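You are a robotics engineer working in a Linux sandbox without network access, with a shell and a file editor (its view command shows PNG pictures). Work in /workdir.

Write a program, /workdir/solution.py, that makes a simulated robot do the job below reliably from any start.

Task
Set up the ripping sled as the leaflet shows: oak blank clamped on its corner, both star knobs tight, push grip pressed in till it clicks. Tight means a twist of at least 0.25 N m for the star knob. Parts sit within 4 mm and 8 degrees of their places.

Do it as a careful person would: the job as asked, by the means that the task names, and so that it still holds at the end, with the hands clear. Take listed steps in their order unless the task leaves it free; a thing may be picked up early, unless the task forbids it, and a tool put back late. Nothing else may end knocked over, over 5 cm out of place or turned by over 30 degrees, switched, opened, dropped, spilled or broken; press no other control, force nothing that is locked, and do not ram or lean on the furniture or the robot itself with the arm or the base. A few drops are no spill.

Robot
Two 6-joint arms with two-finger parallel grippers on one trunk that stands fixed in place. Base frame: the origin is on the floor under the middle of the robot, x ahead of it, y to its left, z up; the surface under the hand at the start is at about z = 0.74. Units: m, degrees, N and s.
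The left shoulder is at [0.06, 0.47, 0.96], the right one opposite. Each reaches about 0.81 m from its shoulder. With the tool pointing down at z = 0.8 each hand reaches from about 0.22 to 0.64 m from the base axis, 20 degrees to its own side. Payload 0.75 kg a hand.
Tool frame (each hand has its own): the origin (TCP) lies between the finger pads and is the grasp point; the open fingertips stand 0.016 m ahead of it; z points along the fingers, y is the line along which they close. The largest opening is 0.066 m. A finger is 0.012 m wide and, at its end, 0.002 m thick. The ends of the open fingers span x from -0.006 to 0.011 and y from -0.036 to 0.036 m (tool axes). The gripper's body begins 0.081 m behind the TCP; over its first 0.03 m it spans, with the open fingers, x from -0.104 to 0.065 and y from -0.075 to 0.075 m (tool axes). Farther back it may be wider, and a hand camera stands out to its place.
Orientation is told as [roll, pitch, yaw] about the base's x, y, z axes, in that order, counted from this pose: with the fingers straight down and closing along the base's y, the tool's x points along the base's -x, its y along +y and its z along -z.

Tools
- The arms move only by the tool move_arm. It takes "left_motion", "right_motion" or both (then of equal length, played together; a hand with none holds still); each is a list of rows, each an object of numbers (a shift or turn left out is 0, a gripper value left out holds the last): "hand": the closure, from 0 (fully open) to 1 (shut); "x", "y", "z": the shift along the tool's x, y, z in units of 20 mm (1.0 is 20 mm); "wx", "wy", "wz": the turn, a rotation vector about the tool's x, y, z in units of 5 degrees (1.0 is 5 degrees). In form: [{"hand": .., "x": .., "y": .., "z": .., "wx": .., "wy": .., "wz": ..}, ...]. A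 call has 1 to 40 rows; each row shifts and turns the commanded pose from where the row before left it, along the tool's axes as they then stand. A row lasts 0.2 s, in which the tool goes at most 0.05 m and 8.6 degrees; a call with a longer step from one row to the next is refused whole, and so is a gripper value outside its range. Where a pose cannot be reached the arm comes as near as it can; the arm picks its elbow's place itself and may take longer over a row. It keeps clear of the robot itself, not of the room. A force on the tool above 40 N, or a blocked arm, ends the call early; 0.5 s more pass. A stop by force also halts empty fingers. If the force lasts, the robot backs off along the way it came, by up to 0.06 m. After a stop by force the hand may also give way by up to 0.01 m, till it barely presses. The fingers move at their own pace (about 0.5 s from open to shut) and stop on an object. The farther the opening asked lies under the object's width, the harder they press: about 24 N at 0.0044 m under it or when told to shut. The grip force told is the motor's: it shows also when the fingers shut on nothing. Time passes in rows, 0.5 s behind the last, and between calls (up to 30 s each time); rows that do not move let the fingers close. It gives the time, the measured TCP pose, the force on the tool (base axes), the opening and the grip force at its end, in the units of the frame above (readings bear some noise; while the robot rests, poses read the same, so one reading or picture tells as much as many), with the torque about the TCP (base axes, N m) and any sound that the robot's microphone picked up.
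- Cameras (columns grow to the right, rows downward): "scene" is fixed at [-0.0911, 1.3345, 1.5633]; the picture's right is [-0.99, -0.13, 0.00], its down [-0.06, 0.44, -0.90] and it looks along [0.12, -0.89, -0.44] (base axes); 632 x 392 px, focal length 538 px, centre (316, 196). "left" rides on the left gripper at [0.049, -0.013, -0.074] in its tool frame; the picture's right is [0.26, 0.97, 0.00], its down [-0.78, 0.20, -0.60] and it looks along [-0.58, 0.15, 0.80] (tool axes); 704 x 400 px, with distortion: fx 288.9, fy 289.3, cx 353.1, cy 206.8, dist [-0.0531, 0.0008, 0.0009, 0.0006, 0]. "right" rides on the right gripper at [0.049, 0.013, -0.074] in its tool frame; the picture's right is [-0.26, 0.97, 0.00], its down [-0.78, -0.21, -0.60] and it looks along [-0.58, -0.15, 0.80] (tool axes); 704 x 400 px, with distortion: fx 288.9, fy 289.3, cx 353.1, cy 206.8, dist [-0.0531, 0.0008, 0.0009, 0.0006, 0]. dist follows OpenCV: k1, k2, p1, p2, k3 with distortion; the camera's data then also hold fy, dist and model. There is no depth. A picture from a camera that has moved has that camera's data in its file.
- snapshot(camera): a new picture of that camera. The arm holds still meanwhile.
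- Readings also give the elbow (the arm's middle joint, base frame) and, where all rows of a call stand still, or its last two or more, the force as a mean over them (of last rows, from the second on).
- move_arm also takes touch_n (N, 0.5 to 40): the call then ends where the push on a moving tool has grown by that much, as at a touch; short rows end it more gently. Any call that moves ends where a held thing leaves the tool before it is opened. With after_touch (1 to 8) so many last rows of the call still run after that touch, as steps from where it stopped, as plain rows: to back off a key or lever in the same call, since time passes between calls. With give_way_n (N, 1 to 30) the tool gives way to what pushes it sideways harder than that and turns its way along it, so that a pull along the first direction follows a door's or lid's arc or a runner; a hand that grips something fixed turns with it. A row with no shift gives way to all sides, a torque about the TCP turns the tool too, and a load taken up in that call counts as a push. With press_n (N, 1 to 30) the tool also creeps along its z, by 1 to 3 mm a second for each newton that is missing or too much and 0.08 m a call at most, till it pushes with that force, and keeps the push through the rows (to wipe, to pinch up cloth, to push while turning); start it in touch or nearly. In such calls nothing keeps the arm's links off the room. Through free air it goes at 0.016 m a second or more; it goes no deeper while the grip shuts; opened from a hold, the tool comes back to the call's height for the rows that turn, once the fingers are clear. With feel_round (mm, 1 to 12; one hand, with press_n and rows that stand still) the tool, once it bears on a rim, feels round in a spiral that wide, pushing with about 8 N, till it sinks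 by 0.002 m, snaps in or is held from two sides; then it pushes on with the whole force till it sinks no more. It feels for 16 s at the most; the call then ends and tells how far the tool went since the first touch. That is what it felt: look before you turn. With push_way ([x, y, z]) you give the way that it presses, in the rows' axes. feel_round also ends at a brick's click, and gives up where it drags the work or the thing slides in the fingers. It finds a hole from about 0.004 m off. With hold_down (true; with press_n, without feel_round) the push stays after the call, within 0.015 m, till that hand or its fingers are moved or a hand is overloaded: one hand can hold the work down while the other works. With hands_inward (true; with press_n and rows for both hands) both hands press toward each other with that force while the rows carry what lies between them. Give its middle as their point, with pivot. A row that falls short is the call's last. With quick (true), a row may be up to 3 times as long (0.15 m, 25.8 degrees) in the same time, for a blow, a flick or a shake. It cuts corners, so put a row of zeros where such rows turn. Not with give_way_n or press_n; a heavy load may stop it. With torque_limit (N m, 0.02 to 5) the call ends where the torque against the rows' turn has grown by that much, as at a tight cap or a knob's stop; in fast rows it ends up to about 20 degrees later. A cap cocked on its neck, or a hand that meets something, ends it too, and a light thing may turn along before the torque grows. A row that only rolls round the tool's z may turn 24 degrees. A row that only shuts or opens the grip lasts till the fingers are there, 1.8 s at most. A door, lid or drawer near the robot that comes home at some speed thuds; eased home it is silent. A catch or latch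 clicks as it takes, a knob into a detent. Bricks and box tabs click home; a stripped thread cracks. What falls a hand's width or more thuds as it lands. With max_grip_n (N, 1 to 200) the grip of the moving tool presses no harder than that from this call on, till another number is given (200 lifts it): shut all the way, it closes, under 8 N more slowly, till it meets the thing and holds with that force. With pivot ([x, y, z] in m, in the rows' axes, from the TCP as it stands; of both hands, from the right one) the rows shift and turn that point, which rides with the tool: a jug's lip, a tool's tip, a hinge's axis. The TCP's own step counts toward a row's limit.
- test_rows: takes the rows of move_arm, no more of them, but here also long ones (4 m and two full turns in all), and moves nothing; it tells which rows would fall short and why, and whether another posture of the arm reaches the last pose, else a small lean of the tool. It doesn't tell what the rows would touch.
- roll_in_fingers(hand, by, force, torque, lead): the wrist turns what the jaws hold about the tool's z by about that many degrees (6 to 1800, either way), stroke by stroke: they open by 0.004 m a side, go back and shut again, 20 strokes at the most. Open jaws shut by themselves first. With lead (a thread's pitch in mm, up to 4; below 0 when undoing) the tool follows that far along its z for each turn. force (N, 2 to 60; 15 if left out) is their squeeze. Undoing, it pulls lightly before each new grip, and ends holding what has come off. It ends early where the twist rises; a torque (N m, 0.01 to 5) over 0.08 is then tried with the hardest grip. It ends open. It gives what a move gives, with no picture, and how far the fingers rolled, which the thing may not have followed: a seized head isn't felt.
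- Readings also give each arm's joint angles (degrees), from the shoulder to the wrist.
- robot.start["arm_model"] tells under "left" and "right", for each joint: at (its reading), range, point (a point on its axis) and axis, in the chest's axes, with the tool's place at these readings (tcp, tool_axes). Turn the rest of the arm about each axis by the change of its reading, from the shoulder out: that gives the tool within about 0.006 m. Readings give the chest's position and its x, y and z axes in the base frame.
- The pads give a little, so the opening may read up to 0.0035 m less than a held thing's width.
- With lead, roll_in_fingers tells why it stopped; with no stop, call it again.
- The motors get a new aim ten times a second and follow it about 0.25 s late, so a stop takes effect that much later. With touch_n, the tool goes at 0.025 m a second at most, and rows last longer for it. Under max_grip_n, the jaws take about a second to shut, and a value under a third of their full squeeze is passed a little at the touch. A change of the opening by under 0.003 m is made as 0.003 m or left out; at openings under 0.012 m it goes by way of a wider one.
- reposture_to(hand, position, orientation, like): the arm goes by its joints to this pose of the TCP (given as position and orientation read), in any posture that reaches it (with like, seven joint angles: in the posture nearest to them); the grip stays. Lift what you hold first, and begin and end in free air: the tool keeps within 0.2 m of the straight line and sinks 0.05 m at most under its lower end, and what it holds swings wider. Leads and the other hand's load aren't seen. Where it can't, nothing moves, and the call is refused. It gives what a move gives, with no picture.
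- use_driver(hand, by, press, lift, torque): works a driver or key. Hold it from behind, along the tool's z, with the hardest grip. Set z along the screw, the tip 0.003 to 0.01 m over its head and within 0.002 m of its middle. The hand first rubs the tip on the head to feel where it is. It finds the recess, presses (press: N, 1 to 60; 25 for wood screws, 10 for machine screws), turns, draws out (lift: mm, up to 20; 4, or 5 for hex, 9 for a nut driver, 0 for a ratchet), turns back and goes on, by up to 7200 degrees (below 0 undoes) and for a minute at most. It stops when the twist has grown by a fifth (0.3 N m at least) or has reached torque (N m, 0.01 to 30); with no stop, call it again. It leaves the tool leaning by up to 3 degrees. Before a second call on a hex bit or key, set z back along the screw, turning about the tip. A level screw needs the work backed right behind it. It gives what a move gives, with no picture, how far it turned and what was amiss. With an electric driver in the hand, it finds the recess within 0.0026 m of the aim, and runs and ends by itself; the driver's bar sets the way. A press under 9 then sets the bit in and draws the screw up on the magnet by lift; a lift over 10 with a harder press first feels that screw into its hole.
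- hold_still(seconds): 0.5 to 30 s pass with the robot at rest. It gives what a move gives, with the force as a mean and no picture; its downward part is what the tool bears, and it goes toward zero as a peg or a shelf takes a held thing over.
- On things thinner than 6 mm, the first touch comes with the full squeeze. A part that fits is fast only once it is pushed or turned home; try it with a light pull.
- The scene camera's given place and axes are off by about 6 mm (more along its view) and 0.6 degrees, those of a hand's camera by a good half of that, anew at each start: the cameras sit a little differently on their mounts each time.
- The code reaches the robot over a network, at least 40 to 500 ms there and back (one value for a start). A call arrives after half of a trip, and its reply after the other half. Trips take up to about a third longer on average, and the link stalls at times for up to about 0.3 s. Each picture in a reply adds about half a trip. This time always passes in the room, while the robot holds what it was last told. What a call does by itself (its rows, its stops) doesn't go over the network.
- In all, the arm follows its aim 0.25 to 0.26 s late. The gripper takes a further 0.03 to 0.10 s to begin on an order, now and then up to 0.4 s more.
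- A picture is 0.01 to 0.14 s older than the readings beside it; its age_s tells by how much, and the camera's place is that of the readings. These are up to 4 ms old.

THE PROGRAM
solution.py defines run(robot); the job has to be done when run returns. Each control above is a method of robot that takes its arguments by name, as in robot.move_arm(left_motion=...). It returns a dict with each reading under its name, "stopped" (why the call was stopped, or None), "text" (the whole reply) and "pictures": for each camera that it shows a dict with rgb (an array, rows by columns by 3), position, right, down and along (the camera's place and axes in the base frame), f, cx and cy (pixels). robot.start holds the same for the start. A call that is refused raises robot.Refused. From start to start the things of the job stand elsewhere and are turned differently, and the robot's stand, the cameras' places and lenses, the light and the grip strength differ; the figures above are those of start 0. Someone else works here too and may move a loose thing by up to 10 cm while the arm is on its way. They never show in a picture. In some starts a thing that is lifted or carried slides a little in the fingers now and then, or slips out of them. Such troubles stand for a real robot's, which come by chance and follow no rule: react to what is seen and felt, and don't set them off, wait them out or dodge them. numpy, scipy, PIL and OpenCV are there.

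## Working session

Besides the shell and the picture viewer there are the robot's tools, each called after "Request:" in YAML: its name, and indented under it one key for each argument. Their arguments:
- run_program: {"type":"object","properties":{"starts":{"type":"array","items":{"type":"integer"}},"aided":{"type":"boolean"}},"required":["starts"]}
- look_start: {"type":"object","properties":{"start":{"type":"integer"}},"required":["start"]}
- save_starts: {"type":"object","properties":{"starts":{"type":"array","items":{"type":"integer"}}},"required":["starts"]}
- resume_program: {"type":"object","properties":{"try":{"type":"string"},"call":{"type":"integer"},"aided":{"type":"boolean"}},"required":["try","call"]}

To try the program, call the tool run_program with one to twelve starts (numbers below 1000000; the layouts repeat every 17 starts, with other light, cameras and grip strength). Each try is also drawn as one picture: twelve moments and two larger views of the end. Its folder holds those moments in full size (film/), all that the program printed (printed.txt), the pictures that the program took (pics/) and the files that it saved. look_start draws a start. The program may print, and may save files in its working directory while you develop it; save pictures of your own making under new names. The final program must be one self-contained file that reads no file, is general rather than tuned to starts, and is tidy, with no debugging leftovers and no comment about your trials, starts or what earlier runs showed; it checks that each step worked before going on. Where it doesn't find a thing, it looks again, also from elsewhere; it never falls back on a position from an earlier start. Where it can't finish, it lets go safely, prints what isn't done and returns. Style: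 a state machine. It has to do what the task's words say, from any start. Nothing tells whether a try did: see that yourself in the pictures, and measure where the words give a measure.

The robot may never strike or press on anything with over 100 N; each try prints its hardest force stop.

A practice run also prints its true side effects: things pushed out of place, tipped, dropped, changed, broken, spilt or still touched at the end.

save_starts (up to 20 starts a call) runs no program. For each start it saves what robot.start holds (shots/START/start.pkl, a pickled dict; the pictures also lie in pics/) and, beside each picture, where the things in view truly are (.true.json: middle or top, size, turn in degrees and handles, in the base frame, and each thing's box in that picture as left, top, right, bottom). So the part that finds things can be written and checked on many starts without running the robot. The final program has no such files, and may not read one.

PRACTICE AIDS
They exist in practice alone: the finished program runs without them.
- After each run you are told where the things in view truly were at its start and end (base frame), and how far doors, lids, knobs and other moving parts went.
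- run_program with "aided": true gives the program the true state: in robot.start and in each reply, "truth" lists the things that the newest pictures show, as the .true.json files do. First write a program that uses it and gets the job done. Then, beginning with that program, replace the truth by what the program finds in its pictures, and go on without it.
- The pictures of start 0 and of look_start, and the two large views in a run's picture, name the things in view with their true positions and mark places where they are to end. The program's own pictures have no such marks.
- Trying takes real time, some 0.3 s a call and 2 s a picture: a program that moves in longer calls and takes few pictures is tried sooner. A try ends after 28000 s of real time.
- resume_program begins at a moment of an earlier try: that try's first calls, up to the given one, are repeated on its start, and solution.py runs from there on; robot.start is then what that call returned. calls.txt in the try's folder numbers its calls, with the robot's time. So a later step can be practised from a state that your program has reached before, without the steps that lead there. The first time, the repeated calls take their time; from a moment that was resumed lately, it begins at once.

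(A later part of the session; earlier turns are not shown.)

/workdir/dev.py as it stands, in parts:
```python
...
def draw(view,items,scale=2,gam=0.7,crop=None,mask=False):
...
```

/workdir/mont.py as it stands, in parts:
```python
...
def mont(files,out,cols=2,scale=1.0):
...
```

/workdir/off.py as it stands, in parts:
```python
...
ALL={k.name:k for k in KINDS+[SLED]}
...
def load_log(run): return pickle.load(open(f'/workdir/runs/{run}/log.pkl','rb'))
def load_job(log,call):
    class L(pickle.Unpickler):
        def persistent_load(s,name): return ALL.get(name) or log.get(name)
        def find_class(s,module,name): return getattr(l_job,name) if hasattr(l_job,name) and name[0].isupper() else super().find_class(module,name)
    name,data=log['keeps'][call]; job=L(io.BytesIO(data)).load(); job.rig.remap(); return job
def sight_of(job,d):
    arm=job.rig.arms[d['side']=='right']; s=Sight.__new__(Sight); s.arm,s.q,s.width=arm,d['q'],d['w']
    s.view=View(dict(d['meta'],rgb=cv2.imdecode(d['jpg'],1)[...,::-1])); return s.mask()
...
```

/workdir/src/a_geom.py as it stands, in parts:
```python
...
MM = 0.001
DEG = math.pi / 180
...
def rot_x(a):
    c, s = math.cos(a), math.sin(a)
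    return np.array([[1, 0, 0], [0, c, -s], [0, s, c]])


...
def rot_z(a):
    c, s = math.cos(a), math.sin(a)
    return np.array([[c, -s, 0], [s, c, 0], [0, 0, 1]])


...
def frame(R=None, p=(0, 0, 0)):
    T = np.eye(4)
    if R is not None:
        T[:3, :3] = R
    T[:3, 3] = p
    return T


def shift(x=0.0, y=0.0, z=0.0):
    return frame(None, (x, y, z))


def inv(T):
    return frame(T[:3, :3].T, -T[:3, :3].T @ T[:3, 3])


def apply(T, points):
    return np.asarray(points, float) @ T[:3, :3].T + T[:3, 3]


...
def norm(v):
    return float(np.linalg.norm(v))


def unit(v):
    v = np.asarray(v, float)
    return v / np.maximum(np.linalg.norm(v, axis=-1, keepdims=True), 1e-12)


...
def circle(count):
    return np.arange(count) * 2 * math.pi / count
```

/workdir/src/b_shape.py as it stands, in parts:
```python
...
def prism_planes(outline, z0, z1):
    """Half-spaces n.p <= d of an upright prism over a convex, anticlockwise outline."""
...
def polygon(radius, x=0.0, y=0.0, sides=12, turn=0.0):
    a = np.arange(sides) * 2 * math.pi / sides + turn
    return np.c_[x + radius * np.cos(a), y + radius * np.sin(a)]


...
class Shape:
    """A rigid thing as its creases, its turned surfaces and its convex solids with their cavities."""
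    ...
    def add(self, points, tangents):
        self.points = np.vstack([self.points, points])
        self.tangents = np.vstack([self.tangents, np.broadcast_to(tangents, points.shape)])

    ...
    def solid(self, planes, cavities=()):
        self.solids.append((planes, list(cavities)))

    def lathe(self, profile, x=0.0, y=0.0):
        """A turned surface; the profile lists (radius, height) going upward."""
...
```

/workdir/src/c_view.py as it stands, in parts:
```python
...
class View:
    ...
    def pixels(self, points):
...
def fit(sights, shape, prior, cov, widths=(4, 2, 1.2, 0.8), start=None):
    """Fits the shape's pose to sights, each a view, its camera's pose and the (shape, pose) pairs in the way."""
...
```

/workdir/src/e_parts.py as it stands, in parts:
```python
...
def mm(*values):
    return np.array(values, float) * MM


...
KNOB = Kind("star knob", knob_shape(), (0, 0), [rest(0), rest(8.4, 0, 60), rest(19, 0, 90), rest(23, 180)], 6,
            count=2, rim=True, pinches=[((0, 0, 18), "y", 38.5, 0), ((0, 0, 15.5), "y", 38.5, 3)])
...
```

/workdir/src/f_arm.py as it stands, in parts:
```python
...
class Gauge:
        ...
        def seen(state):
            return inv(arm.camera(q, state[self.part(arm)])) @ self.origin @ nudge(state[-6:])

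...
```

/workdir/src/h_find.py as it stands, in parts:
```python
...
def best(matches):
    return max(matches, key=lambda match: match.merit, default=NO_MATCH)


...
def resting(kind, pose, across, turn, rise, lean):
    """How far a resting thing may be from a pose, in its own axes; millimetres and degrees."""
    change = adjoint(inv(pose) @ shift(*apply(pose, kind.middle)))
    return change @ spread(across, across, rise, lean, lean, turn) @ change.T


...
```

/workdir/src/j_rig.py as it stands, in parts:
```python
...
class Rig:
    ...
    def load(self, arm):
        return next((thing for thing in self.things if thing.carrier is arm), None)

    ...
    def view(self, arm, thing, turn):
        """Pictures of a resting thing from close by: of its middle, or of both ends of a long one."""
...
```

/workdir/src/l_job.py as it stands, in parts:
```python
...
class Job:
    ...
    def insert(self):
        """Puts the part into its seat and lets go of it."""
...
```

```bash
cd /workdir && cat src/c_view.py src/b_shape.py src/g_space.py
```

```text
from b_shape import *


# ---------------------------------------------------------------- pictures

class View:
    """One picture of a hand camera, with its lens and the pixels that the fingers leave free."""

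    BINS = 8

    def __init__(self, picture):
        self.focal = np.array([picture["f"], picture.get("fy", picture["f"])], float)
        self.centre = np.array([picture["cx"], picture["cy"]], float)
        self.dist = np.array(picture.get("dist", np.zeros(5)), float)
        self.rgb = np.asarray(picture["rgb"], np.uint8)
        self.free = np.ones(self.rgb.shape[:2], np.uint8)
        self.fields, self.colours = {}, None

    @functools.lru_cache(8)
    def image(self):
        return cv2.GaussianBlur(self.rgb.astype(np.float32), (0, 0), 0.6)

    def pixels(self, points):
        z = np.maximum(points[..., 2], 1e-4)
        x, y = points[..., 0] / z, points[..., 1] / z
        r2 = np.minimum(x * x + y * y, 4.0)
        k1, k2, p1, p2, k3 = self.dist
        gain = 1 + r2 * (k1 + r2 * (k2 + r2 * k3))
        bent = [x * gain + 2 * p1 * x * y + p2 * (r2 + 2 * x * x), y * gain + p1 * (r2 + 2 * y * y) + 2 * p2 * x * y]
        return np.stack(bent, -1) * self.focal + self.centre

    def rays(self, pixels):
        K = np.array([[self.focal[0], 0, self.centre[0]], [0, self.focal[1], self.centre[1]], [0, 0, 1]])
        flat = cv2.undistortPointsIter(np.asarray(pixels, float).reshape(-1, 1, 2), K, self.dist, None, None,
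                                       (3, 30, 1e-9))[:, 0]
        return np.c_[flat, np.ones(len(flat))]

    def cell(self, pixels):
        """Rows and columns of the pixels, and whether they lie in the free part of the picture."""
        height, width = self.free.shape
        col, row = np.rint(np.clip(pixels[..., 0], 0, width - 1)), np.rint(np.clip(pixels[..., 1], 0, height - 1))
        col, row = col.astype(int), row.astype(int)
        return row, col, (col > 1) & (col < width - 2) & (row > 1) & (row < height - 2) & (self.free[row, col] > 0)

    def shows(self, pixels):
        return self.cell(pixels)[2]

    def edges(self):
        """How clear an edge each pixel lies on, and the direction of its normal."""
        smooth = cv2.GaussianBlur(self.image(), (0, 0), 0.8)
        level = 0.03 * smooth.mean(2) + 2
        gx, gy = cv2.Sobel(smooth, -1, 1, 0, scale=1 / 8), cv2.Sobel(smooth, -1, 0, 1, scale=1 / 8)
        xx, xy, yy = (gx * gx).mean(2), (gx * gy).mean(2), (gy * gy).mean(2)
        power = (xx + yy) / level ** 2
        return power / (power + 1) * cv2.erode(self.free, np.ones((3, 3), np.uint8)), 0.5 * np.arctan2(2 * xy, xx - yy)

    def field(self, blur):
        """For each direction of the normal, how near every other pixel lies to a clear edge."""
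        if blur not in self.fields:
            clear, angle = self.edges()
            disc = cv2.getStructuringElement(cv2.MORPH_ELLIPSE, (2 * (blur // 2) + 1,) * 2)
            layers = (np.float32(clear * np.cos(angle - k * math.pi / self.BINS) ** 12) for k in range(self.BINS))
            self.fields[blur] = np.uint8([255 * cv2.GaussianBlur(cv2.dilate(layer, disc), (0, 0), blur / 3)[::2, ::2]
                                          for layer in layers])
        return self.fields[blur]

    def colour(self):
        """Log red and log blue against green, less the grey table's, and log brightness less that around."""
        if self.colours is None:
            logs = np.log(cv2.GaussianBlur(self.image(), (0, 0), 1.0) + 8)
            tint, level = logs[..., ::2] - logs[..., 1:2], logs.mean(2)
            grey = tint[(self.free > 0) & (level > 4.2) & (np.abs(tint[..., 0]) < 0.16)
                        & (tint[..., 1] - tint[..., 0] > -0.2)]
            white = np.median(grey, axis=0) if len(grey) > 2000 else 0.02
            around = cv2.medianBlur(np.uint8(np.where(self.free > 0, level, 4.8) * 40), 91) / 40
            self.colours = np.dstack([tint - white, level - around]).astype(np.float16)
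        return self.colours.astype(np.float32)


def scan(view, shape, pose, motions, blur, most=160):
    """Scores the shape at pose @ motion for many small motions at once."""
    points, tangents = shape.outlines(inv(pose)[:3, 3])
    every = max(1, len(points) // most)
    points, tangents = points[::every], tangents[::every]
    poses = pose @ np.asarray(motions)
    turn = poses[:, :3, :3].transpose(0, 2, 1)
    seen = points @ turn + poses[:, None, :3, 3]
    at = view.pixels(seen)
    along = view.pixels(seen + 1e-4 * tangents @ turn) - at
    bins = np.rint(np.arctan2(along[..., 0], -along[..., 1]) * view.BINS / math.pi).astype(int) % view.BINS
    row, col, shown = view.cell(at)
    shown &= seen[..., 2] > 0.02
    return (view.field(blur)[bins, row // 2, col // 2] * shown).sum(1) / (255 * (shown.sum(1) + 0.1 * len(points) + 1e-9))


def peaks(scores, motions, count, apart):
    """The best motions that differ from each other by more than so many metres."""
    marks = np.asarray(motions)[:, :3] @ np.array([[0.03, 0, 0, 1], [0, 0.03, 0, 1]]).T
    scores, best = np.array(scores), []
    while len(best) < count and scores.max() > 0:
        k = int(scores.argmax())
        best.append(motions[k])
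        scores[np.abs(marks - marks[k]).max((1, 2)) < apart] = 0
    return best


def probe(view, shape, pose, reach, others):
    """Looks across the shape's outlines for edges: their offsets, their clearness, and how a motion shifts them."""
    points, tangents = shape.outlines(inv(pose)[:3, 3])
    seen = apply(pose, points)
    at = view.pixels(seen)
    ok = view.shows(at) & (seen[:, 2] > 0.02)
    for other, other_pose in others:
        back = inv(other_pose)
        ok[ok] = ~other.hides(apply(back, seen[ok]), back[:3, 3])
    if not ok.any():
        return np.zeros((0, 6)), np.zeros((0, 1)), np.zeros((0, 1))
    points, tangents, seen, at = points[ok], tangents[ok], seen[ok], at[ok]
    along = unit(view.pixels(seen + 1e-4 * tangents @ pose[:3, :3].T) - at)
    across = np.c_[along[:, 1], -along[:, 0]]
    rate = np.stack([((view.pixels(seen + 1e-5 * pose[:3, k]) - at) * across).sum(1) / 1e-5 for k in range(3)], 1)
    step = 0.5 if reach < 5 else 1.0
    offsets = np.arange(-reach - 1.0, reach + 1.01, step)
    line = at[:, None] + offsets[None, :, None] * across[:, None]
    profile = sum(cv2.remap(view.image(), (line + side * along[:, None]).astype(np.float32), None, cv2.INTER_CUBIC,
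                            borderMode=cv2.BORDER_REPLICATE) for side in (-1, 0, 1)) / 3
    slope = np.linalg.norm(profile[:, 2:] - profile[:, :-2], axis=2) / (2 * step * math.sqrt(3))
    slope *= view.shows(line[:, 1:-1])
    before, here, after = slope[:, :-2], slope[:, 1:-1], slope[:, 2:]
    peak = (here > before) & (here >= after) & (before > 0) & (after > 0)
    found = offsets[2:-2] + peak * step * 0.5 * (before - after) / np.minimum(before - 2 * here + after, -1e-6)
    power = (peak * here / (0.03 * profile[:, 2:-2].mean(2) + 2)) ** 2
    return np.c_[rate, np.cross(points, rate)], found, power / (1 + power)


class Match:
    """A shape laid over the edges of one picture or more: its pose, what they tell of it, and how well it fits."""

    def __init__(self, pose, info, score, count):
        self.pose, self.info, self.score, self.count = pose, info, score, count

    @property
    def merit(self):
        return self.score * self.count / (self.count + 15)

    @property
    def evidence(self):
        """How many more of its points lie on edges than would by chance."""
        return self.count * (self.score - 0.35)


def fit(sights, shape, prior, cov, widths=(4, 2, 1.2, 0.8), start=None):
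    """Fits the shape's pose to sights, each a view, its camera's pose and the (shape, pose) pairs in the way."""
    pose = prior if start is None else start
    stiffness = np.linalg.inv(cov)
    for width in widths:
        probes = []
        for view, camera, others in sights:
            back = inv(camera)
            probes.append(probe(view, shape, back @ pose, max(3, round(2.5 * width)),
                                [(other, back @ where) for other, where in others]))
        probes = [p for p in probes if len(p[0])]
        if not probes:
            return Match(prior, np.zeros((6, 6)), 0.0, 0)
        rate, found, clear = (np.vstack(part) for part in zip(*probes))
        step, pull = np.zeros(6), stiffness @ gap(pose, prior)
        for _ in range(5):
            weights = clear * np.exp(-0.5 * ((found - (rate @ step)[:, None]) / width) ** 2)
            total = weights.sum(1)
            trust = total / (total + 0.3) / (3 * width ** 2)
            info = rate.T @ (rate * trust[:, None])
            step = np.linalg.solve(info + stiffness, rate.T @ (trust * (weights * found).sum(1) / (total + 1e-9)) + pull)
        pose = pose @ nudge(step)
    return Match(pose, info, float(weights.max(1).mean()), len(rate))
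from a_geom import *


# ---------------------------------------------------------------- shapes

def prism_planes(outline, z0, z1):
    """Half-spaces n.p <= d of an upright prism over a convex, anticlockwise outline."""
    a = np.asarray(outline, float)
    along = unit(np.roll(a, -1, 0) - a)
    n = np.c_[along[:, 1], -along[:, 0]]
    sides = np.c_[n, np.zeros(len(a)), (n * a).sum(1)]
    return np.vstack([sides, [0, 0, 1, z1], [0, 0, -1, -z0]])


def moved_planes(planes, pose):
    normals = planes[:, :3] @ pose[:3, :3].T
    return np.c_[normals, planes[:, 3] + normals @ pose[:3, 3]]


def rectangle(size_x, size_y, x=0.0, y=0.0):
    return np.array([[-1, -1], [1, -1], [1, 1], [-1, 1]]) * [size_x / 2, size_y / 2] + [x, y]


def polygon(radius, x=0.0, y=0.0, sides=12, turn=0.0):
    a = np.arange(sides) * 2 * math.pi / sides + turn
    return np.c_[x + radius * np.cos(a), y + radius * np.sin(a)]


def entry_exit(planes, starts, end):
    """The span of each segment from starts to end that lies within a convex solid."""
    room = planes[:, 3] - starts @ planes[:, :3].T
    rate = room - (planes[:, 3] - planes[:, :3] @ end)
    rate[np.abs(rate) < 1e-12] = 1e-12
    t = room / rate
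    return (np.maximum(np.where(rate < 0, t, -1).max(1), 0), np.minimum(np.where(rate > 0, t, 2).min(1), 1))


class Shape:
    """A rigid thing as its creases, its turned surfaces and its convex solids with their cavities."""

    def __init__(self, spacing=1.5 * MM):
        self.spacing = spacing
        self.points = np.zeros((0, 3))
        self.tangents = np.zeros((0, 3))
        self.turned = np.zeros((0, 6))
        self.solids = []

    def add(self, points, tangents):
        self.points = np.vstack([self.points, points])
        self.tangents = np.vstack([self.tangents, np.broadcast_to(tangents, points.shape)])

    def line(self, a, b):
        a, b = np.array(a, float), np.array(b, float)
        count = max(1, round(norm(b - a) / self.spacing) - 1)
        self.add(a + np.outer(np.arange(1, count + 1) / (count + 1), b - a), unit(b - a))

    def loop(self, outline, z):
        for a, b in zip(outline, np.roll(outline, -1, 0)):
            self.line([*a, z], [*b, z])

    def circle(self, radius, z, x=0.0, y=0.0):
        count = max(20, round(2 * math.pi * radius / self.spacing))
        ring = polygon(1, sides=count)
        self.add(np.c_[ring * radius + [x, y], np.full(count, z)], np.c_[-ring[:, 1], ring[:, 0], np.zeros(count)])

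    def cage(self, outline, z0, z1):
        self.loop(outline, z0)
        self.loop(outline, z1)
        for corner in outline:
            self.line([*corner, z0], [*corner, z1])

    def solid(self, planes, cavities=()):
        self.solids.append((planes, list(cavities)))

    def lathe(self, profile, x=0.0, y=0.0):
        """A turned surface; the profile lists (radius, height) going upward."""
        profile = np.asarray(profile, float)
        for a, b in zip(profile, profile[1:]):
            count = max(1, round(norm(b - a) / self.spacing))
            at = a + np.outer((np.arange(count) + 0.5) / count, b - a)
            along = unit(b - a)
            self.turned = np.vstack([self.turned, np.c_[at, np.tile([along[1], -along[0], x, y], (count, 1))]])

    def rod(self, radius, z0, z1, x=0.0, y=0.0, cavities=()):
        self.circle(radius, z0, x, y)
        self.circle(radius, z1, x, y)
        self.lathe([(radius, z0), (radius, z1)], x, y)
        self.solid(prism_planes(polygon(radius, x, y), z0, z1), cavities)

    def join(self, other, pose, every):
        """Takes in another shape with one in so many of its points; a turned one has to stand upright."""
        self.add(apply(pose, other.points[::every]), other.tangents[::every] @ pose[:3, :3].T)
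        self.turned = np.vstack([self.turned, other.turned[::every] + [0, pose[2, 3], 0, 0, *pose[:2, 3]]])
        for planes, cavities in other.solids:
            self.solid(moved_planes(planes, pose), [moved_planes(cavity, pose) for cavity in cavities])

    def cloud(self, sides=8):
        """Points on all creases and turned surfaces."""
        r, z, _, _, x, y = self.turned[::2].T
        return np.vstack([self.points] + [np.c_[x + r * c, y + r * s, z] for c, s in polygon(1, sides=sides)])

    def hides(self, points, eye):
        """Which of the points the shape hides from the eye."""
        hidden = np.zeros(len(points), bool)
        least = 0.7 * MM / np.linalg.norm(points - eye, axis=1)
        for planes, cavities in self.solids:
            t0, t1 = entry_exit(planes, points, eye)
            hit = np.flatnonzero((t1 - t0 > least) & ~hidden)
            for cavity in cavities:
                if len(hit):
                    c0, c1 = entry_exit(cavity, points[hit], eye)
                    open_span = np.maximum(np.minimum(c1, t1[hit]) - np.maximum(c0, t0[hit]), 0)
                    hit = hit[t1[hit] - t0[hit] - open_span > least[hit]]
            hidden[hit] = True
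        return hidden

    def outlines(self, eye):
        """The points and tangents of all creases and contours that face the eye."""
        r, z, nr, nz, x, y = self.turned.T
        reach = np.hypot(eye[0] - x, eye[1] - y)
        cosine = (nr * r - nz * (eye[2] - z)) / (nr * reach + 1e-12)
        ok = np.abs(cosine) < 0.98
        r, z, nr, nz, x, y = np.tile(self.turned[ok], (2, 1)).T
        half = np.arccos(cosine[ok])
        angle = np.arctan2(eye[1] - y, eye[0] - x) + np.r_[half, -half]
        c, s = np.cos(angle), np.sin(angle)
        contour = np.c_[x + r * c, y + r * s, z]
        points = np.vstack([self.points, contour])
        tangents = np.vstack([self.tangents, unit(np.cross(np.c_[nr * c, nr * s, nz], contour - eye))])
        seen = ~self.hides(points, eye)
        return points[seen], tangents[seen]
from f_arm import *


# ---------------------------------------------------------------- free space

GRIPPER_BOXES = [((-25, 25), (-75, 75), (-108, -81)), ((25, 66), (-30, 30), (-100, -68)),
                 ((-106, -25), (-24, 24), (-150, -98)), ((-30, 30), (-32, 32), (-215, -108))]
# A finger's sections: z, then its span in x and its span out from the pad.
FINGER_SECTIONS = np.array([(16, -1.3, 8.4, 0, 2.3), (-34, -19.5, 19, 5, 24), (-50, -25, 28, 6.5, 28), (-81, -25, 22, 8, 32)])


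def skin(spans, spacing):
    """Points on the faces of a box."""
    axes = [np.linspace(a, b, max(2, round((b - a) / spacing) + 1)) for a, b in spans]
    grid = np.stack(np.meshgrid(*axes), -1).reshape(-1, 3)
    return grid[np.isclose(grid[:, :, None], np.array(spans)[None]).any((1, 2))]


def finger_skin():
    """Points all over a finger, in millimetres; toward its root they keep a margin round it."""
    rings = []
    for z in np.r_[16, 12, 8:-76:-6]:
        x0, x1, y0, y1 = (np.interp(-z, -FINGER_SECTIONS[:, 0], column) for column in FINGER_SECTIONS[:, 1:].T)
        margin = np.interp(-z, (-12, 30), (0, 2.5))
        ring = skin(((x0 - margin, x1 + margin), (y0, y1 + margin), (z - 100, z + 100)), 5.5)
        rings.append(ring[ring[:, 2] == np.unique(ring[:, 2])[1]] * [1, 1, 0] + [0, 0, z])
    return np.vstack(rings)


def gripper_shape():
    """The gripper and its nearly shut fingers, with room to spare."""
    shape = Shape(20 * MM)
    for x, y, z in np.array(GRIPPER_BOXES + [((-25, 28), (-40, 40), (-81, -20)), ((-5, 10), (-18, 18), (-20, 6))]) * MM:
        outline = rectangle(np.ptp(x) + 0.02, np.ptp(y) + 0.02, x.mean(), y.mean())
        shape.cage(outline, z[0] - 0.01, z[1] + 0.01)
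        shape.solid(prism_planes(outline, z[0] - 0.01, z[1] + 0.01))
    return shape


GRIPPER = gripper_shape()
BODY_SKIN = np.vstack([skin(spans, 13) for spans in GRIPPER_BOXES]) * MM
BODY_MARGIN = 5 * MM
FINGER_SKIN = finger_skin()
# The front edge of the platform that the arms stand on, with room to spare: its x and z.
PLATFORM = (0.178, 0.85)


def solid_tops(planes, x, y):
    """How high a convex solid reaches over these spots; minus infinity beside it."""
    room = planes[:, 3] - x[..., None] * planes[:, 0] - y[..., None] * planes[:, 1]
    slope = np.where(np.abs(planes[:, 2]) < 1e-6, 1e-6, planes[:, 2])
    top = np.where(slope > 0, room / slope, np.inf).min(-1)
    bottom = np.where(slope < 0, room / slope, -np.inf).max(-1)
    return np.where(top > bottom, top, -np.inf)


class Space:
    """How far any point is from the table and from what stands on it."""

    CELL = 2.5 * MM
    LAYER = 3 * MM
    CORNER = np.array([0.0, -0.8])
    X, Y = np.meshgrid(np.arange(400) * CELL + CORNER[0], np.arange(640) * CELL + CORNER[1], indexing="ij")
    FAR = 0.04

    def __init__(self, table, clutter, bare, bodies):
        self.table = table
        self.heights = np.maximum(clutter, np.float32((self.X < PLATFORM[0]) * (PLATFORM[1] - table)))
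        for shape, pose in bodies:
            self.stamp(self.heights, shape, shift(z=-table) @ pose)
        self.open = cv2.distanceTransform(np.uint8(bare & (self.heights < MM)), cv2.DIST_L2, 3) * self.CELL
        self.levels = np.r_[np.arange(40) * self.LAYER, 0.12 + np.arange(16) * 4 * self.LAYER]
        self.distance = np.empty((len(self.levels),) + self.X.shape, np.float16)
        below = np.zeros(self.X.shape, np.float32)
        for k, level in enumerate(self.levels):
            beside = cv2.distanceTransform((self.heights < level).astype(np.uint8), cv2.DIST_L2, 3) * self.CELL
            rise = level - self.levels[max(k - 1, 0)]
            below = np.minimum(np.minimum(np.maximum(beside - self.CELL / 2, 0), below + rise), self.FAR)
            self.distance[k] = below

    @classmethod
    def cells(cls, points):
        index = np.rint((points[..., :2] - cls.CORNER) / cls.CELL).astype(np.intp)
        return np.clip(index[..., 0], 0, cls.X.shape[0] - 1), np.clip(index[..., 1], 0, cls.X.shape[1] - 1)

    @classmethod
    def stamp(cls, heights, shape, pose):
        rows, cols = cls.cells(apply(pose, shape.cloud()))
        area = np.s_[max(rows.min() - 8, 0):rows.max() + 9, max(cols.min() - 8, 0):cols.max() + 9]
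        for planes, _ in shape.solids:
            placed = moved_planes(planes, pose)
            placed[:, 3] += 0.6 * MM * (1 - np.abs(placed[:, 2]))
            heights[area] = np.maximum(heights[area], solid_tops(placed, cls.X[area], cls.Y[area]))

    def clear(self, poses, points):
        """For each pose, the least distance of these points of it from anything; below zero within something."""
        where = np.float32(points) @ np.float32(poses[..., :3, :3]).swapaxes(-1, -2) + np.float32(poses[..., None, :3, 3])
        rows, cols = self.cells(where)
        z = where[..., 2] - self.table
        layer = np.clip(np.searchsorted(self.levels, z) - 1, 0, len(self.levels) - 1)
        over = z - self.heights[rows, cols]
        return np.minimum(self.distance[layer, rows, cols] + self.LAYER / 2, over).min(-1)

    def room(self, poses, points):
        """For each pose, how much bare table there is all round under these points of it."""
        return self.open[self.cells(points @ poses[:, :3, :3].swapaxes(1, 2) + poses[:, None, :3, 3])].min(1)

    def gripper(self, poses, width):
        """The fingers' clearance, or what the body's counts for, whose place is less sure."""
        fingers = self.clear(poses, np.vstack(on_fingers(FINGER_SKIN, width)))
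        return np.minimum(fingers, 0.6 * (self.clear(poses, BODY_SKIN) - BODY_MARGIN))
```

```bash
cd /workdir && cat off.py t25.py t26.py show.py sk.sh lg.sh; ls runs | tail -20
```

```text
"""offline helpers: load_job(run, call) -> job, log ; sights_of(job, log, a, b)"""
import sys,pickle,time,io,resource
sys.path.insert(0,'/workdir/src')
from l_job import *
import l_job
from mont import mont
ALL={k.name:k for k in KINDS+[SLED]}
rss=lambda:resource.getrusage(resource.RUSAGE_SELF).ru_maxrss//1024
tl=lambda T:round(math.degrees(math.acos(min(1,-T[2,2]))))
def load_log(run): return pickle.load(open(f'/workdir/runs/{run}/log.pkl','rb'))
def load_job(log,call):
    class L(pickle.Unpickler):
        def persistent_load(s,name): return ALL.get(name) or log.get(name)
        def find_class(s,module,name): return getattr(l_job,name) if hasattr(l_job,name) and name[0].isupper() else super().find_class(module,name)
    name,data=log['keeps'][call]; job=L(io.BytesIO(data)).load(); job.rig.remap(); return job
def sight_of(job,d):
    arm=job.rig.arms[d['side']=='right']; s=Sight.__new__(Sight); s.arm,s.q,s.width=arm,d['q'],d['w']
    s.view=View(dict(d['meta'],rgb=cv2.imdecode(d['jpg'],1)[...,::-1])); return s.mask()
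def flush():
    print('\n'.join(LOG['text'])); LOG['text'].clear()
"""offline suspects: t25.py RUN call kind npics reach"""
from off import *
log=load_log(sys.argv[1]); n=int(sys.argv[2]); job=load_job(log,n); rig=job.rig
kind,spot=job.missed or (job.seat.kind,rig.sled.pose[:3,3]); spot=np.r_[spot[:2],rig.table]; print(kind.name,spot/MM)
sights=[sight_of(job,d) for d in [d for d in log['pics'] if d['n']>n][:int(sys.argv[3])]]; del log
t0=time.process_time(); rig.suspects(kind,spot,float(sys.argv[4]),sights); flush(); print('cpu',round(time.process_time()-t0,1),'rss',rss())
"""t26.py RUN name a b : truth of things with that name at pictures a..b"""
import pickle,sys
l=pickle.load(open(f'/workdir/runs/{sys.argv[1]}/log.pkl','rb')); last=None
for d in l['pics']:
    if int(sys.argv[3])<=d['n']<=int(sys.argv[4]):
        t=d['truth']; t=t['things'] if isinstance(t,dict) else t
        s=[(x.get('centre'),x.get('tilt'),x.get('yaw')) for x in t or [] if sys.argv[2] in x['name']]
        print(d['n'],d['side'],d['tag'],s)
"""show.py RUN n1,n2,tag,... [cols] [scale] [crop]"""
from dev import *
from e_parts import *
K={k.name:k for k in KINDS+[SLED]}
log=pickle.load(open('runs/'+sys.argv[1]+'/log.pkl','rb'))
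tags=sys.argv[2].split(','); ims=[]; first=min(c['n'] for c in log['calls']+log['pics'])-1
import glob
for d in log['pics']:
    if d['tag'] in tags or str(d['n']) in tags:
        if 'jpg' in d: bgr=cv2.imdecode(d['jpg'],1)
        else:
            import json
            f=min(glob.glob(f"runs/{sys.argv[1]}/pics/*_{d['side']}.json"),key=lambda f:norm(np.array(json.load(open(f))['position'])-d['meta']['position'])); bgr=cv2.imread(f[:-4]+'png')
        v=View(dict(d['meta'],rgb=bgr[...,::-1])); v.free=free_pixels(v,d['seat'],d['w'])
        im=draw(v,[(K[k].shape,inv(d['cam'])@P) for k,P in d['items']] if 'raw' not in tags else [],float(sys.argv[4]) if len(sys.argv)>4 else 1,.65,eval(sys.argv[5]) if len(sys.argv)>5 else (100,0,604,300))
        cv2.putText(im,f"{d['n']} {d['tag']}",(5,18),0,.6,(0,0,255),2); ims.append(im)
mont(ims,'v/a.png',int(sys.argv[3]) if len(sys.argv)>3 else 3)
#!/bin/bash
F="CHAOS|TROUBLE|suspect|examined|PLAN|DONE|HEARD|locate|askew|SEATED|SEEK|grip |SLID|NOT IN"
grep -E "$F" runs/$1/log.txt | sed -E 's/ +/ /g; s/\[ /[/g; s/ \]/]/g' | awk -v a=${2:-0} -v b=${3:-99999} '{n=substr($1,2)+0; if(n>=a&&n<=b) print}' | grep -v "test drop\|SEEK" | awk '/suspect/{s++; if(s>3) next} !/suspect/{s=0} {print}' | cut -c1-${W:-135}
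#!/bin/bash
# lg.sh RUN a b [grep -v pattern]
awk -v a=$2 -v b=$3 '{n=substr($1,2)+0; if(n>=a&&n<=b) print}' runs/$1/log.txt | grep -Ev "${4:-XXXX}" | sed -E 's/ +/ /g; s/\[ /[/g; s/ \]/]/g' | cut -c1-${W:-170}
021_start107
021_start108
021_start109
021_start110
021_start111
021_start112
021_start113
021_start114
022_start127
022_start131
022_start132
022_start133
022_start134
022_start135
023_start0
023_start1
023_start3
023_start4
023_start5
023_start6
```

```bash
cd /workdir && ./py t26.py 023_start0 knob 1060 1070 | cut -c1-250; ./py show.py 023_start0 1065,1067,1069,1215,1217,1219,raw 3 1 "(100,0,604,300)"; cat dev.py | head -60
```

```text
1060 right  [([0.465, -0.163, 0.772], 180, 49.0), ([0.609, -0.154, 0.751], 0, 35.0)]
1062 right  [([0.465, -0.163, 0.772], 180, 49.0), ([0.609, -0.154, 0.751], 0, 35.0)]
1065 right  [([0.465, -0.163, 0.772], 180, 49.0), ([0.609, -0.154, 0.751], 0, 35.0)]
1067 right  [([0.465, -0.163, 0.772], 180, 49.0), ([0.609, -0.154, 0.751], 0, 35.0)]
1069 right examine [([0.465, -0.163, 0.772], 180, 49.0), ([0.609, -0.154, 0.751], 0, 35.0)]
import sys,pickle,time
sys.path.insert(0,'/workdir/src')
from d_hand import *
from mont import mont
np.set_printoptions(precision=2,suppress=True,linewidth=200)
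U6=np.array([MM,MM,MM,DEG,DEG,DEG])
def given(pic):
    R=np.array([pic['right'],pic['down'],pic['along']]).T; u,_,v=np.linalg.svd(R); return frame(u@v,pic['position'])
def readpose(d,h):
    return frame(Rotation.from_euler('xyz',d[h+'_orientation'],degrees=True).as_matrix()@np.diag([-1.,1,-1]),d[h+'_position'])
def draw(view,items,scale=2,gam=0.7,crop=None,mask=False):
    im=(255*(view.rgb[...,::-1]/255.)**gam).astype(np.uint8)
    if mask: im[view.free==0]=im[view.free==0]//2+np.array([60,0,0],np.uint8)
    im=cv2.resize(im,None,fx=scale,fy=scale,interpolation=cv2.INTER_CUBIC)
    for k,(sh,T) in enumerate(items):
        P,_=sh.outlines(inv(T)[:3,3]); C=apply(T,P); uv=view.pixels(C); ok=view.shows(uv)&(C[:,2]>0.02)
        for j,(s2,T2) in enumerate(items):
            if j!=k: Ti=inv(T2); ok[ok]&=~s2.hides(apply(Ti,C[ok]),Ti[:3,3])
        for u in uv[ok]: cv2.circle(im,tuple(np.rint(((u+.5)*scale-.5)*16).astype(int).tolist()),10,[(0,255,0),(255,255,0),(0,255,255),(255,0,255)][k%4],-1,cv2.LINE_AA,4)
    if crop is not None:
        x0,y0,x1,y1=crop; im=im[max(0,int(y0*scale)):int(y1*scale),max(0,int(x0*scale)):int(x1*scale)]
    return im
def ortho(view,cam,x0,x1,y0,y1,z,res):
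    X,Y=np.meshgrid(np.arange(x1,x0,-res),np.arange(y1,y0,-res),indexing='ij'); C=apply(inv(cam),np.stack([X,Y,X*0+z],-1)); uv=view.pixels(C)
    ok=view.shows(uv)&(C[...,2]>.02)&(np.hypot(C[...,0],C[...,1])<1.8*C[...,2])
    return cv2.remap(view.rgb,uv.astype(np.float32),None,cv2.INTER_CUBIC)*ok[...,None],ok
def views_of(D):
    out=[]
    for d in D['views']:
        v=View(d['pic']); v.free=free_pixels(v,d['seat'],d['w']); out.append((v,d['cam']))
    return out
```

View /workdir/v/a.png

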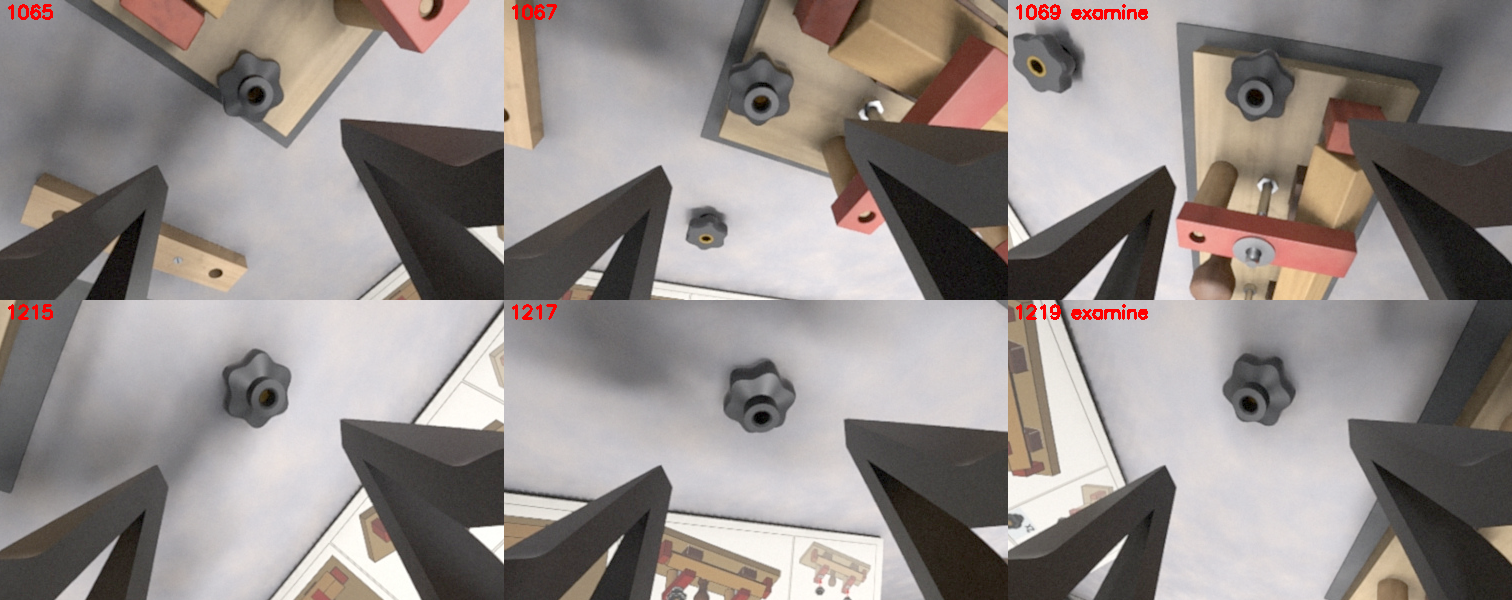

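```bash
cd /workdir && cat > t27.py <<'EOF'
"""collect knob view sets (with truth) from run 023 into v/knobs.pkl"""
from off import *
out=[]
for run in ['023_start0','023_start1','023_start3','023_start4','023_start5','023_start6']:
    log=load_log(run); pics=log['pics']
    for k,d in enumerate(pics):
        if d['tag']=='examine' and d['items']:
            calls=[c for c in log['keeps'] if c<=d['n']]
            t=d['truth']; t=t['things'] if isinstance(t,dict) else t
            name=d['items'][0][0]
            truth=[(x.get('centre'),x.get('tilt'),x.get('yaw')) for x in t or [] if name.split()[-1] in x['name'] and 'rail' not in x['name']]
            mid=apply(d['items'][0][1],ALL[name].middle)
            near=min(truth,key=lambda x:norm(np.array(x[0])-mid),default=None)
            out.append((run,d['n'],max(calls),name,mid,near))
            print(run,d['n'],max(calls),name,np.round(mid*1000),near, round(norm(np.array(near[0])-mid)*1000) if near else None)
pickle.dump(out,open('v/examines.pkl','wb'))
EOF
./py t27.py | awk '{print}' | cut -c5-140 | awk '$NF<25 || NR%6==0'
```

```text
start0 175 175 end stop [530. 167. 755.] ([0.535, 0.163, 0.755], 90, -108.0) 6
start0 220 220 end stop [616.  21. 748.] ([0.619, 0.018, 0.748], 90, -58.0) 4
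start0 303 289 end stop [393. 107. 776.] ([0.402, 0.104, 0.774], 58, -90.0) 10
start0 310 289 end stop [390. 114. 781.] ([0.402, 0.104, 0.774], 58, -90.0) 17
start0 326 289 end stop [675. 458. 767.] ([0.619, 0.018, 0.748], 90, -58.0) 444
start0 385 385 end stop [397. 107. 773.] ([0.402, 0.104, 0.774], 58, -90.0) 6
start0 496 496 push grip [ 330. -221.  754.] ([0.332, -0.222, 0.755], 83, 169.0) 2
start0 601 601 heel post [ 577. -164.  750.] ([0.579, -0.167, 0.751], 90, 3.0) 4
start0 647 632 heel post [529.  60. 757.] ([0.532, 0.057, 0.758], 109, 105.0) 5
start0 654 632 heel post [529.  60. 760.] ([0.532, 0.057, 0.758], 109, 105.0) 5
start0 752 752 heel post [529.  60. 757.] ([0.532, 0.057, 0.758], 109, 105.0) 4
start0 1002 1002 washer [ 428. -209.  742.] ([0.429, -0.211, 0.741], 0, -9.0) 3
start0 1069 1055 star knob [ 463. -161.  771.] ([0.465, -0.163, 0.772], 180, 49.0) 3
start0 1085 1055 star knob [ 463. -160.  774.] ([0.465, -0.163, 0.772], 180, 49.0) 4
start0 1108 1055 star knob [ 0.  0. 12.] ([0.465, -0.163, 0.772], 180, 49.0) 906
start0 1188 1188 star knob [ 462. -161.  771.] ([0.465, -0.163, 0.772], 180, 49.0) 4
start0 1219 1205 star knob [604. -72. 742.] ([0.607, -0.075, 0.751], 180, 154.0) 10
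start0 1226 1226 star knob [604. -72. 741.] ([0.607, -0.075, 0.751], 180, 154.0) 11
start0 1413 1413 star knob [450. -93. 836.] ([0.456, -0.098, 0.845], 154, 71.0) 12
start0 1518 1504 star knob [448. -92. 830.] ([0.45, -0.094, 0.84], 180, 61.0) 10
start0 1525 1504 star knob [ 455. -154.  777.] ([0.464, -0.163, 0.772], 180, 49.0) 13
start0 1549 1504 star knob [545. 385. 746.] ([0.615, 0.382, 0.757], 0, -79.0) 71
start0 1660 1646 star knob [448. -92. 831.] ([0.45, -0.094, 0.84], 180, 61.0) 9
start0 1667 1646 star knob [446. -92. 835.] ([0.45, -0.094, 0.84], 180, 61.0) 7
start0 1734 1734 star knob [447. -92. 839.] ([0.45, -0.094, 0.84], 180, 61.0) 4
start0 1756 1742 star knob [503. -77. 774.] ([0.45, -0.094, 0.84], 180, 61.0) 86
start1 92 77 star knob [350. 149. 753.] ([0.341, 0.148, 0.751], 0, 1.0) 9
start1 99 77 star knob [195. 184. 755.] ([0.341, 0.148, 0.751], 0, 1.0) 151
start1 247 247 end stop [442. 260. 766.] ([0.438, 0.256, 0.766], 0, 151.0) 6
start1 449 435 heel post [385. -87. 751.] ([0.379, -0.09, 0.751], 90, 16.0) 7
start1 456 435 heel post [386. -87. 752.] ([0.379, -0.09, 0.751], 90, 16.0) 7
start1 479 435 heel post [ 0.  0. 37.] ([0.379, -0.09, 0.751], 90, 16.0) 813
start1 561 561 heel post [386. -87. 751.] ([0.379, -0.09, 0.751], 90, 16.0) 7
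start1 593 593 blank [359.  46. 767.] ([0.352, 0.043, 0.767], 7, -24.0) 8
start1 619 605 heel post [386. -86. 750.] ([0.379, -0.09, 0.751], 90, 16.0) 8
start1 626 605 heel post [386. -86. 750.] ([0.379, -0.09, 0.751], 90, 16.0) 8
start1 699 699 heel post [ 0.  0. 37.] ([0.379, -0.09, 0.751], 90, 16.0) 813
start1 715 701 heel post [386. -86. 750.] ([0.379, -0.09, 0.751], 90, 16.0) 8
start1 722 722 heel post [386. -86. 750.] ([0.379, -0.09, 0.751], 90, 16.0) 8
start1 741 727 heel post [386. -86. 750.] ([0.379, -0.09, 0.751], 90, 16.0) 8
start1 755 727 heel post [386. -86. 750.] ([0.379, -0.09, 0.751], 90, 16.0) 8
start1 770 727 heel post [432.  90. 780.] ([0.535, -0.045, 0.785], 0, -138.0) 170
start3 93 93 vee block [524.  50. 775.] ([0.527, 0.048, 0.776], 0, -127.0) 4
start3 158 158 vee block [398.  26. 754.] ([0.401, 0.024, 0.755], 0, 179.0) 4
start3 247 247 end stop [538.  42. 767.] ([0.54, 0.04, 0.769], 90, 0.0) 3
start3 344 300 end stop [794. 406. 749.] ([0.383, 0.112, 0.766], 0, -74.0) 505
start3 387 387 end stop [350.  20. 754.] ([0.353, 0.019, 0.755], 90, 98.0) 4
start3 480 480 push grip [414. 104. 753.] ([0.418, 0.102, 0.755], 83, -166.0) 4
start3 639 625 heel post [ 555. -179.  771.] ([0.557, -0.181, 0.772], 90, 152.0) 3
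start3 653 653 heel post [ 555. -179.  772.] ([0.557, -0.181, 0.772], 90, 152.0) 3
start3 685 671 heel post [ 529. -187.  778.] ([0.53, -0.189, 0.78], 110, -168.0) 3
start3 692 671 heel post [ 530. -187.  779.] ([0.53, -0.189, 0.78], 110, -168.0) 3
start3 771 771 heel post [855. 369. 753.] ([0.53, -0.189, 0.78], 110, -168.0) 646
start3 789 789 heel post [ 529. -187.  778.] ([0.53, -0.189, 0.78], 110, -168.0) 3
start3 1008 1008 clamp bar [410.   1. 749.] ([0.413, 0.0, 0.75], 178, -97.0) 3
start3 1039 1039 clamp bar [410.   0. 747.] ([0.412, -0.001, 0.748], 180, -20.0) 3
start3 1434 1434 star knob [542. -45. 775.] ([0.545, -0.048, 0.775], 48, -33.0) 4
start3 1450 1450 star knob [542. -45. 774.] ([0.545, -0.048, 0.775], 48, -33.0) 4
start3 1466 1466 star knob [542. -46. 775.] ([0.545, -0.048, 0.775], 48, -33.0) 4
start3 1482 1482 star knob [542. -45. 775.] ([0.545, -0.048, 0.775], 48, -33.0) 4
start3 1498 1498 star knob [542. -46. 775.] ([0.545, -0.048, 0.775], 48, -33.0) 4
start3 1514 1514 star knob [542. -46. 775.] ([0.545, -0.048, 0.775], 48, -33.0) 4
start3 1530 1530 star knob [542. -45. 775.] ([0.545, -0.048, 0.775], 48, -33.0) 4
start3 1546 1546 star knob [544. -45. 773.] ([0.545, -0.048, 0.775], 48, -33.0) 4
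start3 1564 1548 star knob [466.  -3. 768.] ([0.545, -0.048, 0.775], 48, -33.0) 91
start3 1572 1572 star knob [542. -45. 775.] ([0.545, -0.048, 0.775], 48, -33.0) 4
start3 1588 1588 star knob [542. -45. 775.] ([0.545, -0.048, 0.775], 48, -33.0) 4
start4 161 115 vee block [679. 431. 752.] ([0.46, 0.095, 0.768], 0, -90.0) 401
start4 307 283 vee block [ 502. -181.  780.] ([0.51, -0.181, 0.758], 90, -56.0) 23
start5 101 101 vee block [460. -45. 778.] ([0.461, -0.04, 0.779], 90, 129.0) 5
start5 277 277 end stop [325. 102. 764.] ([0.323, 0.104, 0.766], 0, 0.0) 4
start5 538 524 clamp bar [480.   5. 846.] ([0.496, -0.005, 0.818], 0, -91.0) 34
start5 545 545 clamp bar [532. 122. 747.] ([0.53, 0.127, 0.748], 0, 66.0) 6
start5 769 689 star knob [ 284. -265.  751.] ([0.287, -0.262, 0.751], 180, -44.0) 5
start5 777 689 star knob [514.  73. 762.] ([0.573, -0.28, 0.751], 0, 8.0) 358
start5 831 794 star knob [ 284. -265.  751.] ([0.287, -0.262, 0.751], 180, -44.0) 4
start5 873 794 star knob [546. 464. 737.] ([0.573, -0.28, 0.751], 0, 8.0) 744
start5 1300 1279 star knob [418. -46. 763.] ([0.5, -0.01, 0.84], 0, -20.0) 119
start5 1330 1279 star knob [ 284. -265.  751.] ([0.287, -0.262, 0.751], 180, -44.0) 5
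start5 1389 1279 star knob [ 0.  0. 12.] ([0.287, -0.262, 0.751], 180, -44.0) 835
start5 1452 1399 star knob [544. 395. 737.] ([0.5, -0.01, 0.84], 0, -20.0) 420
start5 1542 1519 star knob [422. -21. 791.] ([0.5, -0.01, 0.84], 0, -20.0) 93
start5 1628 1628 star knob [609. 326. 739.] ([0.5, -0.01, 0.84], 0, -20.0) 367
start6 89 89 vee block [286. 360. 754.] ([0.284, 0.365, 0.755], 180, 12.0) 5
start6 118 118 vee block [499. 104. 775.] ([0.498, 0.109, 0.776], 0, -68.0) 6
start6 155 155 vee block [394. 196. 756.] ([0.392, 0.201, 0.757], 176, 53.0) 5
start6 330 316 end stop [670. 173. 747.] ([0.668, 0.18, 0.748], 90, 33.0) 7
start6 337 337 end stop [670. 173. 747.] ([0.668, 0.18, 0.748], 90, 33.0) 8
start6 367 367 end stop [640. 258. 754.] ([0.638, 0.265, 0.755], 90, -126.0) 7
start6 629 629 clamp bar [614. 142. 747.] ([0.612, 0.148, 0.748], 0, 37.0) 6
start6 658 658 clamp bar [359. 170. 747.] ([0.357, 0.176, 0.748], 0, 180.0) 6
start6 794 779 star knob [ 421. -132.  742.] ([0.422, -0.127, 0.751], 180, 36.0) 11
start6 825 779 star knob [419.  78. 766.] ([0.422, -0.127, 0.751], 180, 36.0) 206
start6 913 899 star knob [ 421. -132.  751.] ([0.422, -0.127, 0.751], 180, 36.0) 5
start6 920 899 star knob [ 421. -133.  743.] ([0.422, -0.127, 0.751], 180, 36.0) 10
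start6 1000 899 star knob [ 0.  0. 12.] ([0.422, -0.127, 0.751], 180, 36.0) 861
start6 1023 1023 star knob [ 422. -132.  741.] ([0.422, -0.127, 0.751], 180, 36.0) 11
start6 1051 1037 star knob [ 526. -119.  742.] ([0.526, -0.113, 0.751], 180, -97.0) 11
start6 1058 1037 star knob [ 526. -119.  750.] ([0.526, -0.113, 0.751], 180, -97.0) 6
```

```bash
cd /workdir && cat > t28.py <<'EOF'
"""make v/cases.pkl: examine cases with pictures, job state and truth"""
from off import *
ex=pickle.load(open('v/examines.pkl','rb')); cases=[]; seen=[]
for run in sorted({e[0] for e in ex}):
    log=load_log(run); pics=log['pics']
    for r,n,call,name,mid,near in ex:
        if r!=run or near is None or mid[0]==0: continue
        pos=norm(np.array(near[0])-mid)<0.025
        key=(run,name,tuple(near[0]) if pos else tuple(np.round(mid/0.03)))
        if seen.count(key)>=(2 if pos else 1): continue
        seen.append(key)
        k=next(i for i,d in enumerate(pics) if d['n']==n); ds=[pics[k]]
        for j in (k-1,k-2):
            if pics[j]['tag']=='' and pics[j]['side']==pics[k]['side'] and pics[j]['n']>=n-6: ds.insert(0,pics[j])
            else: break
        cases.append(dict(run=run,n=n,name=name,mid=mid,truth=near if pos else None,pics=ds,keeps={call:log['keeps'][call]},call=call,clutter=None,bare=None))
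        cases[-1]['grids']=run
    pickle.dump((log['clutter'],log['bare']),open(f'v/grid_{run}.pkl','wb'))
pickle.dump(cases,open('v/cases.pkl','wb')); print(len(cases),sum(c['truth'] is not None for c in cases))
EOF
./py t28.py
cat >> off.py <<'EOF'
def cases(): return pickle.load(open('/workdir/v/cases.pkl','rb'))
def open_case(c):
    cl,b=pickle.load(open(f"/workdir/v/grid_{c['run']}.pkl",'rb'))
    job=load_job(dict(keeps=c['keeps'],clutter=cl,bare=b),c['call'])
    return job,[sight_of(job,d) for d in c['pics']]
EOF
cat > t29.py <<'EOF'
"""fit knob underside"""
from off import *
from dev import draw
from scipy.optimize import minimize
C=[c for c in cases() if c['name']=='star knob' and c['truth'] and c['truth'][1]==180]
def shp(hub,hole,r1,z1,amp,top=True,junction=None):
    shape = Shape(1.2 * MM)
    angle = np.arange(96) * 2 * math.pi / 96
    for mean, z in ((16.75, 23), (r1, z1)):
        radius = mean + amp * np.cos(6 * angle)
        rim = np.c_[radius * np.cos(angle), radius * np.sin(angle), np.full(96, z)] * MM
        shape.add(rim, unit(np.roll(rim, -1, 0) - np.roll(rim, 1, 0)))
    shape.circle(*mm(6.4, 23)); shape.circle(*mm(4.4, 23))
    shape.circle(*mm(hub,0)); shape.circle(*mm(hole,0)); shape.lathe(mm((hub,0),(hub,junction or 8)))
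    shape.solid(prism_planes(polygon(hub*MM),*mm(0,13.3)))
    shape.solid(prism_planes(polygon(19 * MM, sides=6), *mm(13.3, 22.8)))
    return shape
ims=[]; data=[]
for c in C:
    job,S=open_case(c); S0=shp(9.2,4.6,18.3,12.8,1.57)
    mid=np.r_[c['mid'][:2],c['truth'][0][2]]
    m=best(fit([(s.view,s.camera,[]) for s in S],S0,P,resting(KNOB,P,4,10,1,1),(6,4,2.5,1.5,1,.8)) for a in range(0,60,10) for P in [frame(rot_z(a*DEG)@rot_x(math.pi),mid)@shift(*-KNOB.middle)])
    print(c['run'],c['n'],round(m.score,2),m.count,apply(m.pose,KNOB.middle)/MM,c['truth']); data.append((S,m.pose))
    for s in S[:2]:
        u=s.view.pixels(apply(inv(s.camera),mid)).astype(int)
        if len(ims)<12 and 40<u[0]<660 and 40<u[1]<360: ims.append(draw(s.view,[(S0,inv(s.camera)@m.pose)] if len(ims)%2 else [],4,.5,(u[0]-40,u[1]-40,u[0]+40,u[1]+40)))
mont(ims,'v/a.png',4)
def sc(*a,**k):
    S0=shp(*a,**k); return np.mean([fit([(s.view,s.camera,[]) for s in S],S0,P,resting(KNOB,P,2,4,1,1),(1.5,1,.8)).score for S,P in data])
x=[9.2,4.6,18.3,12.8,1.57]
for i,vals in enumerate([(8.4,8.8,9.2,9.6,10),(4,4.4,4.8,5.2),(17.8,18.1,18.4,18.7,19),(11,12,13,14,15),(1.3,1.6,1.9)]):
    r=[sc(*(x[:i]+[v]+x[i+1:])) for v in vals]; print(i,vals,np.round(r,3)); x[i]=vals[int(np.argmax(r))]
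print([round(sc(*x,junction=j),3) for j in (2,5,8,11)])
EOF
./py t29.py
```

```text
123 53
023_start0 1069 0.68 584 [ 462.62 -160.54  771.67] ([0.465, -0.163, 0.772], 180, 49.0)
023_start0 1085 0.51 548 [ 462.   -160.39  773.44] ([0.465, -0.163, 0.772], 180, 49.0)
023_start0 1219 0.52 584 [604.27 -72.22 751.23] ([0.607, -0.075, 0.751], 180, 154.0)
023_start0 1226 0.59 499 [603.83 -72.19 751.6 ] ([0.607, -0.075, 0.751], 180, 154.0)
023_start0 1518 0.66 582 [447.61 -91.7  838.95] ([0.45, -0.094, 0.84], 180, 61.0)
023_start0 1525 0.64 389 [ 461.79 -160.24  772.25] ([0.464, -0.163, 0.772], 180, 49.0)
023_start0 1660 0.67 582 [447.69 -91.77 838.84] ([0.45, -0.094, 0.84], 180, 61.0)
023_start5 769 0.65 582 [ 283.85 -265.24  751.11] ([0.287, -0.262, 0.751], 180, -44.0)
023_start5 831 0.68 586 [ 284.08 -265.31  751.12] ([0.287, -0.262, 0.751], 180, -44.0)
023_start6 794 0.63 586 [ 420.82 -132.62  751.68] ([0.422, -0.127, 0.751], 180, 36.0)
023_start6 913 0.62 586 [ 420.96 -132.45  751.18] ([0.422, -0.127, 0.751], 180, 36.0)
023_start6 1051 0.61 588 [ 525.6  -118.98  751.07] ([0.526, -0.113, 0.751], 180, -97.0)
023_start6 1058 0.54 202 [ 525.93 -119.17  750.69] ([0.526, -0.113, 0.751], 180, -97.0)
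0 (8.4, 8.8, 9.2, 9.6, 10) [0.55 0.61 0.61 0.55 0.51]
1 (4, 4.4, 4.8, 5.2) [0.58 0.6  0.63 0.64]
2 (17.8, 18.1, 18.4, 18.7, 19) [0.61 0.63 0.64 0.61 0.57]
3 (11, 12, 13, 14, 15) [0.6  0.62 0.64 0.64 0.62]
4 (1.3, 1.6, 1.9) [0.63 0.64 0.63]
[np.float64(0.654), np.float64(0.649), np.float64(0.642), np.float64(0.637)]
```

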